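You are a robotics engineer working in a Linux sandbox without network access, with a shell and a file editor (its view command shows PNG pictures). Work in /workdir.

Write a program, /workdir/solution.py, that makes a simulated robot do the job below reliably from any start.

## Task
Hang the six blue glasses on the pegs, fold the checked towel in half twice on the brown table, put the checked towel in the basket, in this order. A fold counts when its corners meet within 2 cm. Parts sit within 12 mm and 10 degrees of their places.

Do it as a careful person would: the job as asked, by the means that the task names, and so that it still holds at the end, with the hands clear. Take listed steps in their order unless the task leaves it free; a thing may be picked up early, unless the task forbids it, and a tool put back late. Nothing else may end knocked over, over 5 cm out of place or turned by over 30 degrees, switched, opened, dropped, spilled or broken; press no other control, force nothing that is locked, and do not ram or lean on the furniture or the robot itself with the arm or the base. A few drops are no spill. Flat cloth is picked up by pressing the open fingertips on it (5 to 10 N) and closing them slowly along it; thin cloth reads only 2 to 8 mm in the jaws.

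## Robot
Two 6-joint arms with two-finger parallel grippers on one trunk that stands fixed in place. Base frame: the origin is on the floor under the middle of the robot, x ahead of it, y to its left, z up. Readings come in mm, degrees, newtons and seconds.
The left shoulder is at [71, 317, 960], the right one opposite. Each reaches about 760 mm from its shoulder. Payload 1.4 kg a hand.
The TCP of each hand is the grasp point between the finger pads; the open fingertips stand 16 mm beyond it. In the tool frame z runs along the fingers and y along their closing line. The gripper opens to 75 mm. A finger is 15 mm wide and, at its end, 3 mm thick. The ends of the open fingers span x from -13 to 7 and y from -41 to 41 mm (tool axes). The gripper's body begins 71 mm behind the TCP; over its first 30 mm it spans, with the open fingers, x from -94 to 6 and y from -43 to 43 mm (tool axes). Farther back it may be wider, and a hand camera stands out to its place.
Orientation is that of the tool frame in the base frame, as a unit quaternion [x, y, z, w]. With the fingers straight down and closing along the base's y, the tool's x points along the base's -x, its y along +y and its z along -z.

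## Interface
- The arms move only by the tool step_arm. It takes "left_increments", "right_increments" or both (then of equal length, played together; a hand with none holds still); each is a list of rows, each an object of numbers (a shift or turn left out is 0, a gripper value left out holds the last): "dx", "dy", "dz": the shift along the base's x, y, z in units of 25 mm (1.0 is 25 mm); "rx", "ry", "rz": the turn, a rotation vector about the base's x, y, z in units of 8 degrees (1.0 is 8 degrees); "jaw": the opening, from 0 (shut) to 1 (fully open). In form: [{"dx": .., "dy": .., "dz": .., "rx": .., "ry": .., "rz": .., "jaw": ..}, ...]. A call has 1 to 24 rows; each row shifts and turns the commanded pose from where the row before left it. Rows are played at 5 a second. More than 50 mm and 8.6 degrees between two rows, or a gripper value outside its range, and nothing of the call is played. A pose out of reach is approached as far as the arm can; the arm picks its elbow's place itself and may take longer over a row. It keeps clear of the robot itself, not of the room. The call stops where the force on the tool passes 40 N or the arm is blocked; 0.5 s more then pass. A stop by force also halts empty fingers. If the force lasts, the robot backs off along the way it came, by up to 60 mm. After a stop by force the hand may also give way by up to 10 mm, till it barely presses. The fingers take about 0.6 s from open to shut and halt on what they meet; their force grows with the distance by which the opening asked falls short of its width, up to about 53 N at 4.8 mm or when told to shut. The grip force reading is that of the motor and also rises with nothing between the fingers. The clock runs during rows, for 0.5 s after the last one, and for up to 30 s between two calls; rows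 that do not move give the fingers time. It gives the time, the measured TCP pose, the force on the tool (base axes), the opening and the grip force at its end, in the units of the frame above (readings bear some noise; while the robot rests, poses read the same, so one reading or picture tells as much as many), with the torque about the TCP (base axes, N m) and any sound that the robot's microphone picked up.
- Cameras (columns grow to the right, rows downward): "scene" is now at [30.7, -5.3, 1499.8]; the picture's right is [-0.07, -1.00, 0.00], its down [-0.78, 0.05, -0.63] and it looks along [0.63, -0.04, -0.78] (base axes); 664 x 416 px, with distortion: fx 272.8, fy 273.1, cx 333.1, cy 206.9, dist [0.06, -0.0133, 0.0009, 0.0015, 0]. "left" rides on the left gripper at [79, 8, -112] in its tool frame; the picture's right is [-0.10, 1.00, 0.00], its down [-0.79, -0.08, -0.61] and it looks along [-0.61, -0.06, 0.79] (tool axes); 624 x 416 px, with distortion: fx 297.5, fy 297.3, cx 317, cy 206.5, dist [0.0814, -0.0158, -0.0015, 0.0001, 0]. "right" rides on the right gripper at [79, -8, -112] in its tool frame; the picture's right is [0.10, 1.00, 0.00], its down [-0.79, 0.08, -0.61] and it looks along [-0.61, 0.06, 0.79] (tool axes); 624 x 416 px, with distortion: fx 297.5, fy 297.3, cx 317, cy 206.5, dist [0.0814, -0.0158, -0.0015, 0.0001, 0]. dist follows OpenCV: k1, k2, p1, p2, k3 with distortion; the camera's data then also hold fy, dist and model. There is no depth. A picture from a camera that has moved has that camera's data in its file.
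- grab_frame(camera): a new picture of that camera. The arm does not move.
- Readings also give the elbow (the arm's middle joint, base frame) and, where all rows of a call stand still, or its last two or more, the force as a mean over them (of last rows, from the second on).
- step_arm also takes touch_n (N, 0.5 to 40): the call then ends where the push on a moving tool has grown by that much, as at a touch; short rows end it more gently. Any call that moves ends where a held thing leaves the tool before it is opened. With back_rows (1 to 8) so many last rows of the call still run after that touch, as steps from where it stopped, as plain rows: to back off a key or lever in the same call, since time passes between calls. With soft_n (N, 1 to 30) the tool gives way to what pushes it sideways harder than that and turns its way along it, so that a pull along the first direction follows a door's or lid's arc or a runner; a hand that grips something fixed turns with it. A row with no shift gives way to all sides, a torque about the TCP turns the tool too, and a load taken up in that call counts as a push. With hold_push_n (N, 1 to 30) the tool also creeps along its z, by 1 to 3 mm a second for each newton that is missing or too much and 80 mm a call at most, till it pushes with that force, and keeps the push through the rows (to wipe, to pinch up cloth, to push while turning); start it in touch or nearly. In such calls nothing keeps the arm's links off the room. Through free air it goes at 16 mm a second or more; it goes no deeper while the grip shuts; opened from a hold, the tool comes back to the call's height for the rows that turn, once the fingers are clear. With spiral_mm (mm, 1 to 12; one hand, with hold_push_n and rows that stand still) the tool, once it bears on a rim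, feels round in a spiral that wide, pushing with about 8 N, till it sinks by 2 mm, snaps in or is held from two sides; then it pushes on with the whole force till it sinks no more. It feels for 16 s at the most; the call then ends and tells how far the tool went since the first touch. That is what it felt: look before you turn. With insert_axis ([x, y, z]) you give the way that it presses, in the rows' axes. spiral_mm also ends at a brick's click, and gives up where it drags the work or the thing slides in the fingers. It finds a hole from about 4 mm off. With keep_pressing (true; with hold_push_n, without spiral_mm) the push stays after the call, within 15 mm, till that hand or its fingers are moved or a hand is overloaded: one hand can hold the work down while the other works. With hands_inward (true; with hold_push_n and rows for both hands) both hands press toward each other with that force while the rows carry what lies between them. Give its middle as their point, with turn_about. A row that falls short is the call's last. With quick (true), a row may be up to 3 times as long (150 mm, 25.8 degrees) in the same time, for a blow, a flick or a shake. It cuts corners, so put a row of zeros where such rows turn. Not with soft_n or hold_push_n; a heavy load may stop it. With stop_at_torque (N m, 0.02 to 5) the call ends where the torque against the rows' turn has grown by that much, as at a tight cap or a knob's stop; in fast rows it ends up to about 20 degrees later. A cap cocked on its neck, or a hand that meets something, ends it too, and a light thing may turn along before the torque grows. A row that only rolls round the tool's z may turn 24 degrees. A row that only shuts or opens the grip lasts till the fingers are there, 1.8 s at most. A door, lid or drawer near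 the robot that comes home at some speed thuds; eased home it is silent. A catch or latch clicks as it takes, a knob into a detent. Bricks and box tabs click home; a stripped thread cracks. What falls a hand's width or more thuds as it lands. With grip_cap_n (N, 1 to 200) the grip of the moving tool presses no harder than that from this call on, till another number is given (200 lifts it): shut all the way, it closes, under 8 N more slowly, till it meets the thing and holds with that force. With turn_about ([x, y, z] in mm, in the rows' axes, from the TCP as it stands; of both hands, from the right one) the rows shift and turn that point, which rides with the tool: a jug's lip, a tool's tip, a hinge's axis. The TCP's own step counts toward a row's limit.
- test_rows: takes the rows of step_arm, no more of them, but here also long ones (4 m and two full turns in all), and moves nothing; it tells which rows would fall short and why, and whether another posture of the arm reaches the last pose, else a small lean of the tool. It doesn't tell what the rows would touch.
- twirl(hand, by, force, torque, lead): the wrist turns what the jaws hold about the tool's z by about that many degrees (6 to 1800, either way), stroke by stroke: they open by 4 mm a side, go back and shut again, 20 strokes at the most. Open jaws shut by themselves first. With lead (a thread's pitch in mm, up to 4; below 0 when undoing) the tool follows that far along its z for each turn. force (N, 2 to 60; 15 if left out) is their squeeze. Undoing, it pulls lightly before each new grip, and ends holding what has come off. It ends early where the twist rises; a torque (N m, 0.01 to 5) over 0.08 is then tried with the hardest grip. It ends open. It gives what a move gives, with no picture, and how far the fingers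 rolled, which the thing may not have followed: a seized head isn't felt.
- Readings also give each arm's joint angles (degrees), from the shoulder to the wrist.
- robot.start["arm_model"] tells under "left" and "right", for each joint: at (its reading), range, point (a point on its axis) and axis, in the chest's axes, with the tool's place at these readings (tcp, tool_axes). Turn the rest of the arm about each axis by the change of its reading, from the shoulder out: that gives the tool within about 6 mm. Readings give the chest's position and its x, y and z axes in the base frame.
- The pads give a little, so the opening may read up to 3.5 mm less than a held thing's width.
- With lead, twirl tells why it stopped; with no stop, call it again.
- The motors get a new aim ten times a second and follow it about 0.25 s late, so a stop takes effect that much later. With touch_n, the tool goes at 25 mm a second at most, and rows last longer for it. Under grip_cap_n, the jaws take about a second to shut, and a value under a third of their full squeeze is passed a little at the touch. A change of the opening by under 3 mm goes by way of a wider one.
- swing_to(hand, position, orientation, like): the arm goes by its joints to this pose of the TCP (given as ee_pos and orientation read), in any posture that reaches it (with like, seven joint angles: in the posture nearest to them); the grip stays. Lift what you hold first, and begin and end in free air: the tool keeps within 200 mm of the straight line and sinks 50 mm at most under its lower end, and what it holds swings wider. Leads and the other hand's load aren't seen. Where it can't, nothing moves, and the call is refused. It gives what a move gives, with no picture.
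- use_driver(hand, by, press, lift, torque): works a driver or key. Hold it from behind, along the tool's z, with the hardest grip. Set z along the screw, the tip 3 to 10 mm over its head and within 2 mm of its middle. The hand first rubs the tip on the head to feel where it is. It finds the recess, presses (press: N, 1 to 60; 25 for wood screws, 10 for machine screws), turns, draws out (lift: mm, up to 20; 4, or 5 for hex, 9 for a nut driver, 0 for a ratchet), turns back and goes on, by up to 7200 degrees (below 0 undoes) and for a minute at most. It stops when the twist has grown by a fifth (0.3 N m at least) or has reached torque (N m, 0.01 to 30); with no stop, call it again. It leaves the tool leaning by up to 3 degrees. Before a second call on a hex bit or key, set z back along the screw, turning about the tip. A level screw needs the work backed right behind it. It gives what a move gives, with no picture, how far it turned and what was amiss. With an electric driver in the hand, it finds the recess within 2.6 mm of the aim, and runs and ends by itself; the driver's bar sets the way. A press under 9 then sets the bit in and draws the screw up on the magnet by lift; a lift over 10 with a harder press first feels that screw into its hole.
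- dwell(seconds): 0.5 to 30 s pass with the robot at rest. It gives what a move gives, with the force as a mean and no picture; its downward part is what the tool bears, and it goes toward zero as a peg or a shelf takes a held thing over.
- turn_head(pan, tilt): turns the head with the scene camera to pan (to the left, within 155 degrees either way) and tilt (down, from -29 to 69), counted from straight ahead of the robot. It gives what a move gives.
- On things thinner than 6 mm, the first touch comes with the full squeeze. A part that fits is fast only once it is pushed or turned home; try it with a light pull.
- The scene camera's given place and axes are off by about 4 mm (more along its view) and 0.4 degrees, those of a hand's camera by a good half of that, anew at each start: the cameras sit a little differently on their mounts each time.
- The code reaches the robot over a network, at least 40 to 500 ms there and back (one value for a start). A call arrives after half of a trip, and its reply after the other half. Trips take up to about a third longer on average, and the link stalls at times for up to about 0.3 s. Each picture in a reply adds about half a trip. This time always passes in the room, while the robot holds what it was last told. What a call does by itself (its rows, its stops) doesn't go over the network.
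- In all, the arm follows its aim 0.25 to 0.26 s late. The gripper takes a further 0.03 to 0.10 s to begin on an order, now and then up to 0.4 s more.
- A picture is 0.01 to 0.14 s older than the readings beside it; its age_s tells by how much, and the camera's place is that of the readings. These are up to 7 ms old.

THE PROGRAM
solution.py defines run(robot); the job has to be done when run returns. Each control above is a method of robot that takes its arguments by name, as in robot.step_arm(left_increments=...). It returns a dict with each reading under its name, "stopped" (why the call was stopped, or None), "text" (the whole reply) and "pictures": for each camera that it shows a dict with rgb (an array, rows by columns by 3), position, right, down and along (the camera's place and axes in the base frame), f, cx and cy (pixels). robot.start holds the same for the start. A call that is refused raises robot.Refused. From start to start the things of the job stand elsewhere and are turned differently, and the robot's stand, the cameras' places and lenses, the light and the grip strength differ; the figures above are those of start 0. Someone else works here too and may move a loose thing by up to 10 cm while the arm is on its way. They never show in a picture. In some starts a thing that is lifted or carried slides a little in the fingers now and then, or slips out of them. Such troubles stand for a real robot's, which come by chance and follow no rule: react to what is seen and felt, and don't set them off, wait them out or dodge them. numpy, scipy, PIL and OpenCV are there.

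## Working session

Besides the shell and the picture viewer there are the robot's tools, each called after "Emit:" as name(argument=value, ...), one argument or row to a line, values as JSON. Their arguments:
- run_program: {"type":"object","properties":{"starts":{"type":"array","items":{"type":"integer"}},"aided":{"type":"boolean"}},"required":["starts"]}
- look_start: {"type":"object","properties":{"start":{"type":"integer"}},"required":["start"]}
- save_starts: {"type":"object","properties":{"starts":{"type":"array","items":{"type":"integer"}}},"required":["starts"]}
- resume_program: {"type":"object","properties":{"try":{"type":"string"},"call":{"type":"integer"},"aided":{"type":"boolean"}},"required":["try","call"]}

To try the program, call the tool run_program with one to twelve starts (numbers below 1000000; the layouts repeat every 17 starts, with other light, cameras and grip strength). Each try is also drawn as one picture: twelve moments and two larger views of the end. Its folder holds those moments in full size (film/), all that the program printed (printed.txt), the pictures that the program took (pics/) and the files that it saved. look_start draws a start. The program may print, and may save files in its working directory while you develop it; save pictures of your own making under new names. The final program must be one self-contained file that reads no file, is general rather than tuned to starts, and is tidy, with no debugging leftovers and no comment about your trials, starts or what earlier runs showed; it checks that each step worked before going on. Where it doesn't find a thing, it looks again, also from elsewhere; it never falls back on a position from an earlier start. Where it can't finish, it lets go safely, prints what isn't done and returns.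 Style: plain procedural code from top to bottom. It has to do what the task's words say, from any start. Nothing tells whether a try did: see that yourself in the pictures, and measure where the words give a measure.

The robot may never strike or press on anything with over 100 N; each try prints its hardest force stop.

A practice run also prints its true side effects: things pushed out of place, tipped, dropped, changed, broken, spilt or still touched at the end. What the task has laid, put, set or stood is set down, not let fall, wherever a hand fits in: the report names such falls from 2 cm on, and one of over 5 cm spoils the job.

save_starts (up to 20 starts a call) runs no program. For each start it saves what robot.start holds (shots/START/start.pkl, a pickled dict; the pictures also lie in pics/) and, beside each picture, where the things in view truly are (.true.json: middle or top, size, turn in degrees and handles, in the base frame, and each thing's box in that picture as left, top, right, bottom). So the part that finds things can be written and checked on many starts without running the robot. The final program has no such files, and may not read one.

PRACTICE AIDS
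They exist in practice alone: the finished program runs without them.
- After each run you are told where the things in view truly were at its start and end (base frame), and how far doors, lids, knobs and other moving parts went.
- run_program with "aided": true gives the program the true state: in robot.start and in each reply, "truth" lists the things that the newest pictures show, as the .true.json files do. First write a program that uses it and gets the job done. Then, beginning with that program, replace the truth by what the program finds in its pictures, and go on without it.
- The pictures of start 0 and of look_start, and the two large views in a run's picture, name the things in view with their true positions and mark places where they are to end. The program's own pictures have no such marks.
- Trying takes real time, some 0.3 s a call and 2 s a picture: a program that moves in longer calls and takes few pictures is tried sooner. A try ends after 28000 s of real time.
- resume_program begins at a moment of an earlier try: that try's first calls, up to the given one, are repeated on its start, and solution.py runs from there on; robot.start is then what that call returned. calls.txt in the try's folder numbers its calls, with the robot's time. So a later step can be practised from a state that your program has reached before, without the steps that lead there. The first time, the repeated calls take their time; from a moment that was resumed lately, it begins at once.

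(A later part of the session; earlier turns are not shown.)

View /workdir/dev/m1.png

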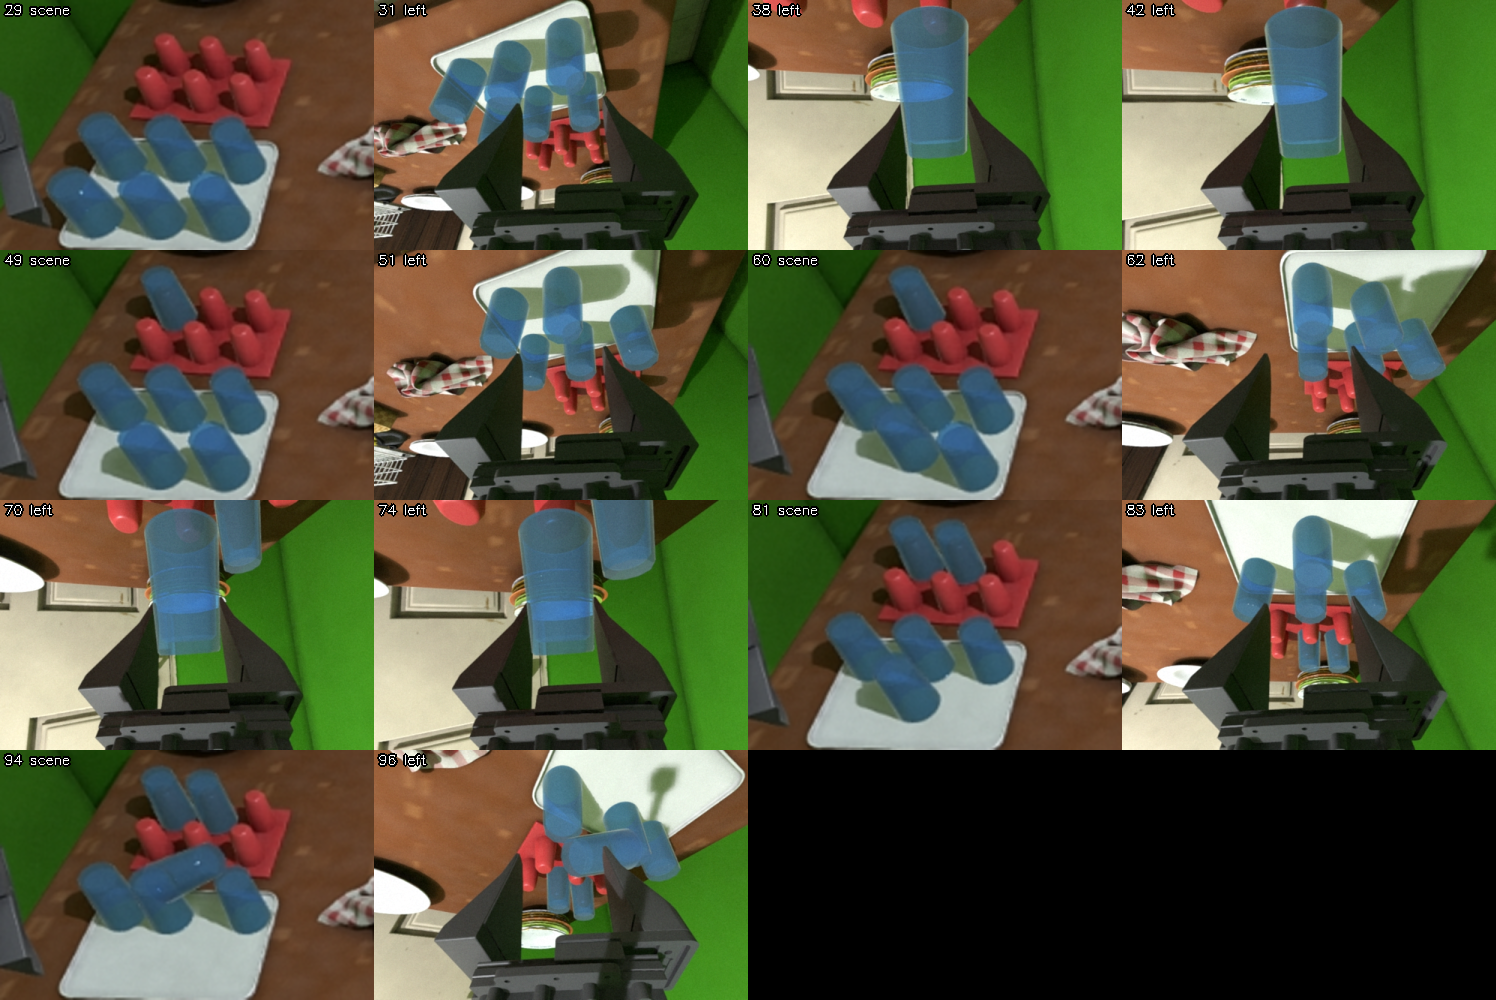

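```bash
cd /workdir; for s in 0 1; do grep -B5 -A3 MISS runs/008_start$s/log.txt | sed 's/ rot\[[^]]*\] held\[[^]]*\]//' | cut -c1-190; echo; done; for s in 0 1 3 4 5 8 10 13 14; do echo -n "$s: "; grep -B1 "^held" runs/008_start$s/log.txt | grep -o "^held.*" | tr -d '\n' | sed 's/held//g'; echo; grep -B2 "^held" runs/008_start$s/log.txt | grep -o "w[0-9.]*/[0-9.]*" | tr '\n' ' '; echo;  grep "^stand" runs/008_start$s/log.txt | tr -d '\n' | sed 's/stand//g'; echo; done; grep -h -A1 "^swing" runs/008_*/log.txt | grep -o "off.*F" | head -14
```

```text
glass [392.5 373.  754. ] [-1.4 -1.4  0. ] 0.84
   [32] t=44.3 real=71   l:[395.4 373.  846. ] off[-7.3 -1.  -8. ] F[0.4, 1.0, 1.4] w68.0/0.0
   [33] t=46.0 real=73   l:[398.5 373.1 804.5] off[-4.1 -1.  -4.5] F[0.4, 1.1, 1.5] w68.0/0.0
   [34] t=47.3 real=74   l:[405.8 374.4 813.9] off[3.1 0.3 4.9] F[-0.6, 0.3, -1.4] w68.0/0.1
   [35] t=49.4 real=78   l:[405.8 375.4 814.5] off[3.2 1.3 5.5] F[-0.1, -0.5, -1.2] w0.0/38.9
MISS the glass is not in the fingers
   [36] t=51.1 real=79   l:[408.  375.2 816.1] off[5.4 1.1 7.1] F[-0.9, 0.5, -0.1] w68.2/0.0
   [37] t=53.6 real=82   l:[253.4 429.7 999.8] off[ 3.4 -0.3 -0.2] F[-1.4, -0.9, -2.3] w68.2/0.0
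   [38] look scene
--
   [90] t=138.5 real=213   l:[683.4 354.2 904. ] off[-4.6 -5.1 10.2] F[0.8, -0.1, 0.6] w51.3/52.8
   [91] t=139.8 real=215   l:[686.  354.8 890.1] off[-2.  -4.5 -3.7] F[-4.8, 0.4, -1.6] w51.3/52.7
   [92] t=141.1 real=217   l:[687.1 359.3 891.9] off[-0.9 -0.1 -1.9] F[-1.5, 0.5, -2.0] w51.3/52.8
   [93] look left
   [94] t=143.1 real=221   l:[693.  360.8 875.6] off[ 5.   1.4 20.8] F[-1.4, -0.3, 5.2] w51.3/52.8
MISS the glass does not go down over its peg
   [95] t=144.8 real=223   l:[690.2 360.8 861.3] off[2.2 1.4 6.6] F[0.6, 0.0, 1.8] w68.3/0.0
   [96] t=148.4 real=226   l:[ 251.4  429.5 1000.2] off[ 1.4 -0.5  0.2] F[1.8, -0.6, 1.1] w68.3/0.1
   [97] look scene

glass [313.8 436.7 754. ] [-1.8 -4.3  0. ] 0.86
   [55] t=72.7 real=116   l:[306.9 432.9 847.1] off[-6.6 -2.2 -3.6] F[-0.5, 0.2, 0.9] w67.8/0.0
   [56] t=74.3 real=118   l:[309.9 435.  804.3] off[-3.5  0.  -1.4] F[-0.3, 0.5, 0.3] w67.8/0.0
   [57] t=75.5 real=120   l:[313.8 434.8 804.4] off[ 0.3 -0.2 -1.3] F[-2.3, 0.4, 0.8] w67.8/0.1
   [58] t=77.5 real=122   l:[314.9 434.  804.2] off[ 1.5 -1.  -1.5] F[-2.3, -0.3, 0.5] w0.0/39.9
MISS the glass is not in the fingers
   [59] t=79.1 real=123   l:[314.7 434.2 803.3] off[ 1.2 -0.8 -2.4] F[-2.3, -1.2, 0.7] w68.2/0.0
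   [60] t=81.5 real=125   l:[ 253.8  428.6 1002.7] off[ 3.8 -1.4  2.7] F[-0.5, -0.4, -1.8] w68.2/0.1
   [61] look scene

0:  [ 4.6 -0.7 -2.1 -0.3] 0.85 [ 2.4  1.5 -3.  -0.8] 0.85 [ 4.2  0.4 -1.7 -0.9] 0.85 [ 3.2  0.5 -2.  -0.7] 0.77 [ 5.5 -0.6 -5.5 -2.1] 0.74 [ 2.5  0.6 -2.2 -1.2] 0.75
w50.5/52.9 w51.5/53.0 w51.3/53.8 w51.0/53.2 w51.0/52.7 w51.9/53.1 
 [3.2 1.3 0.1] 0.63 [ 3.8 -0.9  0.3] 0.59 [ -1.2 -21.1   0.1] 0.31 [ 6.7  4.3 -0.4] 0.62 [ 9.5 -1.9  0.3] 0.59 [ 8.3 -1.9 -0.6] 0.53
1:  [ 5.8  1.3 -2.2 -2.8] 0.85 [ 3.6  1.7 -2.7 -2.1] 0.83 [ 2.8  0.8 -0.3 -1.8] 0.84 [ 1.5  3.9  2.6 -0.3] 0.82 [ 0.7  1.4  2.2 -1.4] 0.77 [ 1.6  2.7  1.3 -1.3] 0.75
w51.4/51.3 w51.9/50.4 w50.8/51.3 w52.7/50.8 w52.5/51.1 w52.1/50.9 
 [ 6.5 -0.7  0.2] 0.81 [ 2.4 -0.3  0.6] 0.81 [1.4 0.3 0.3] 0.77 [ 3.9 -1.5  0.7] 0.74 [ 2.1 -0.1  0.3] 0.64 [2.  1.  0.1] 0.35
3:  [ 0.9 -0.1 -0.1 -0.8] 0.85 [ 3.2 -3.7  0.8  1.3] 0.84 [ 2.5 -0.5  1.2 -1.4] 0.85 [ 4.2 -1.3 -6.2 -1.5] 0.77 [ 2.6 -1.2 -4.7  0.2] 0.76 [ 3.3 -1.5 -3.7 -1. ] 0.75
w49.9/50.1 w51.1/50.1 w51.5/49.9 w51.1/49.9 w51.1/50.2 w51.8/49.5 
 [-3.5  3.   0.1] 0.46 [-0.6  2.5  0.3] 0.57 [ -1.4 -12.3   0.6] 0.33 [ 1.8  2.6 -0.1] 0.68 [ 4.8  3.  -0.6] 0.6 [ 4.1  2.  -0.8] 0.51
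4:  [ 3.2 -1.1 -2.  -1.4] 0.83 [ 5.1 -2.2 -2.7  0.2] 0.84 [ 5.1 -1.7 -0.4 -1. ] 0.85 [ 1.7 -2.6 -2.7 -0.1] 0.73 [ 3.9 -2.8 -1.6  0.4] 0.76 [ 2.3 -3.  -1.3 -1.2] 0.76
w52.0/49.7 w51.3/50.1 w51.3/49.7 w52.2/49.9 w52.2/50.0 w51.5/50.2 
 [ 2.8  1.  -0.2] 0.75 [2.5 4.9 0.1] 0.77 [3.3 4.9 0.5] 0.67 [2.3 2.2 0. ] 0.62 [2.1 4.9 0.1] 0.61 [ 5.1  4.8 -0.3] 0.13
5:  [ 3.4 -0.6 -0.1 -0.4] 0.84 [ 5.6 -2.2 -0.3 -0.4] 0.85 [ 4.2 -1.8 -0.9 -0.4] 0.86
w50.9/54.7 w51.4/55.3 w51.1/54.6 
 [ 1.7  1.6 -0.2] 0.68 [1.1 1.9 0.2] 0.58 [ -4.1 -10.    0.7] 0.38
8:  [ 2.3  1.4 -2.7 -0.7] 0.85 [ 3.6  0.3 -2.7 -0.7] 0.83 [ 0.2  1.6  0.4 -0.4] 0.84 [-0.1  0.4  1.4 -0.2] 0.81 [ 0.3  0.7  0.6 -0.2] 0.77 [ 1.1  1.2  0.4 -0.8] 0.73
w51.1/60.1 w52.3/60.0 w51.1/57.6 w51.9/59.8 w51.9/60.1 w52.3/60.1 
 [0.4 1.4 0.3] 0.64 [ 1.5 -0.2  1.1] 0.78 [0.2 1.3 0.1] 0.77 [0.3 0.4 0.7] 0.65 [ 0.9  0.3 -0.3] 0.59 [ 2.9  0.1 -0.3] 0.21
10:  [ 0.7  1.1  3.2 -0.3] 0.83 [ 0.5 -0.9 -0.5  0.8] 0.85 [ 1.7 -0.6  0.1  0.4] 0.85 [ 3.  -1.4 -2.7  0.5] 0.73 [ 2.6 -1.1 -2.6  0. ] 0.77 [ 2.5  1.5 -3.5 -1.9] 0.74
w50.0/55.9 w50.3/54.9 w50.7/55.8 w50.6/56.2 w50.6/56.1 w50.7/55.3 
 [ 2.5 -1.  -0.8] 0.7 [ 3.6  5.8 -0.3] 0.59 [-0.7 -5.7  0.4] 0.51 [ 6.2  0.1 -0.7] 0.65 [ 6.2  5.1 -0.7] 0.58 [ 5.8  5.7 -0.6] 0.45
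13:  [ 3.5  0.5  0.2 -1.9] 0.83 [ 3.3  1.   1.2 -3.1] 0.85 [ 4.5 -0.   1.4 -2. ] 0.84 [ 4.3 -0.2 -4.  -1.2] 0.76 [ 3.2  0.7 -3.8 -2.1] 0.75 [ 2.1  0.4 -2.9 -2.1] 0.77
w51.1/51.6 w51.5/51.9 w51.1/51.7 w51.8/51.7 w51.8/51.9 w52.2/52.4 
 [ 1.2  4.5 -0.7] 0.59 [-3.8  1.   0.3] 0.57 [-12.4  -5.2   0.3] 0.39 [ 1.4  1.8 -0.3] 0.68 [ 0.4  2.  -0. ] 0.58 [ 3.5  1.4 -0.7] 0.37
14:  [ 1.5  0.4  1.  -0.8] 0.83 [ 1.  -1.   3.6 -0.3] 0.85 [ 0.9 -0.8  3.2  0.3] 0.85 [ 3.4 -1.  -1.2 -0.5] 0.8 [ 2.7 -1.3 -0.4  0.1] 0.76 [ 2.2 -1.7  0.2  0.6] 0.76
w51.5/52.8 w52.5/52.6 w52.5/52.9 w52.0/52.7 w52.0/53.3 w52.0/52.7 
 [-2.2  4.3 -0.4] 0.72 [-3.1  2.1  0.3] 0.76 [-2.5  4.3  0. ] 0.78 [-0.9  6.2  0. ] 0.69 [-1.   2.2 -0.6] 0.57 [-0.8  1.6 -0.5] 0.24
off[0. 0. 0.] rot[0. 0. 0.] held[-0.4 -0.5  0.5 -0.   0.1  0. ] F
off[0. 0. 0.] rot[0. 0. 0.] held[ 0.3 -0.  -0.1  0.3  0.5  0.5] F
off[0. 0. 0.] rot[0. 0. 0.] held[-0.2  0.6 -0.3  0.1  0.6  0.4] F
off[0. 0. 0.] rot[0. 0. 0.] held[0.2 0.7 0.  0.1 0.5 0.7] F
off[0. 0. 0.] rot[0. 0. 0.] held[-0.3  0.1  0.6  0.2 -0.4 -0.2] F
off[0. 0. 0.] rot[0. 0. 0.] held[ 0.4  0.2  1.2 -1.1  1.5  1.2] F
off[0. 0. 0.] rot[0. 0. 0.] held[-0.3  0.5 -0.1  0.4  0.3  0.2] F
off[0. 0. 0.] rot[0. 0. 0.] held[-0.3  0.6 -0.   0.  -0.  -0.1] F
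off[0. 0. 0.] rot[0. 0. 0.] held[ 0.2 -0.8  0.6 -0.1  0.4 -0.3] F
off[0. 0. 0.] rot[0. 0. 0.] held[ 0.4 -0.   1.2 -2.   0.7  0.8] F
off[0. 0. 0.] rot[0. 0. 0.] held[ 0.6  0.2  1.2 -1.8  0.7  0.4] F
off[0. 0. 0.] rot[0. 0. 0.] held[ 0.4 -0.5  1.5 -1.8  0.6  0.3] F
off[0. 0. 0.] rot[0. 0. 0.] held[ 0.7  0.1  1.3 -2.1  1.1  0.9] F
off[0. 0. 0.] rot[0. 0. 0.] held[ 0.7 -0.   1.5 -2.2  0.9  0.9] F
```

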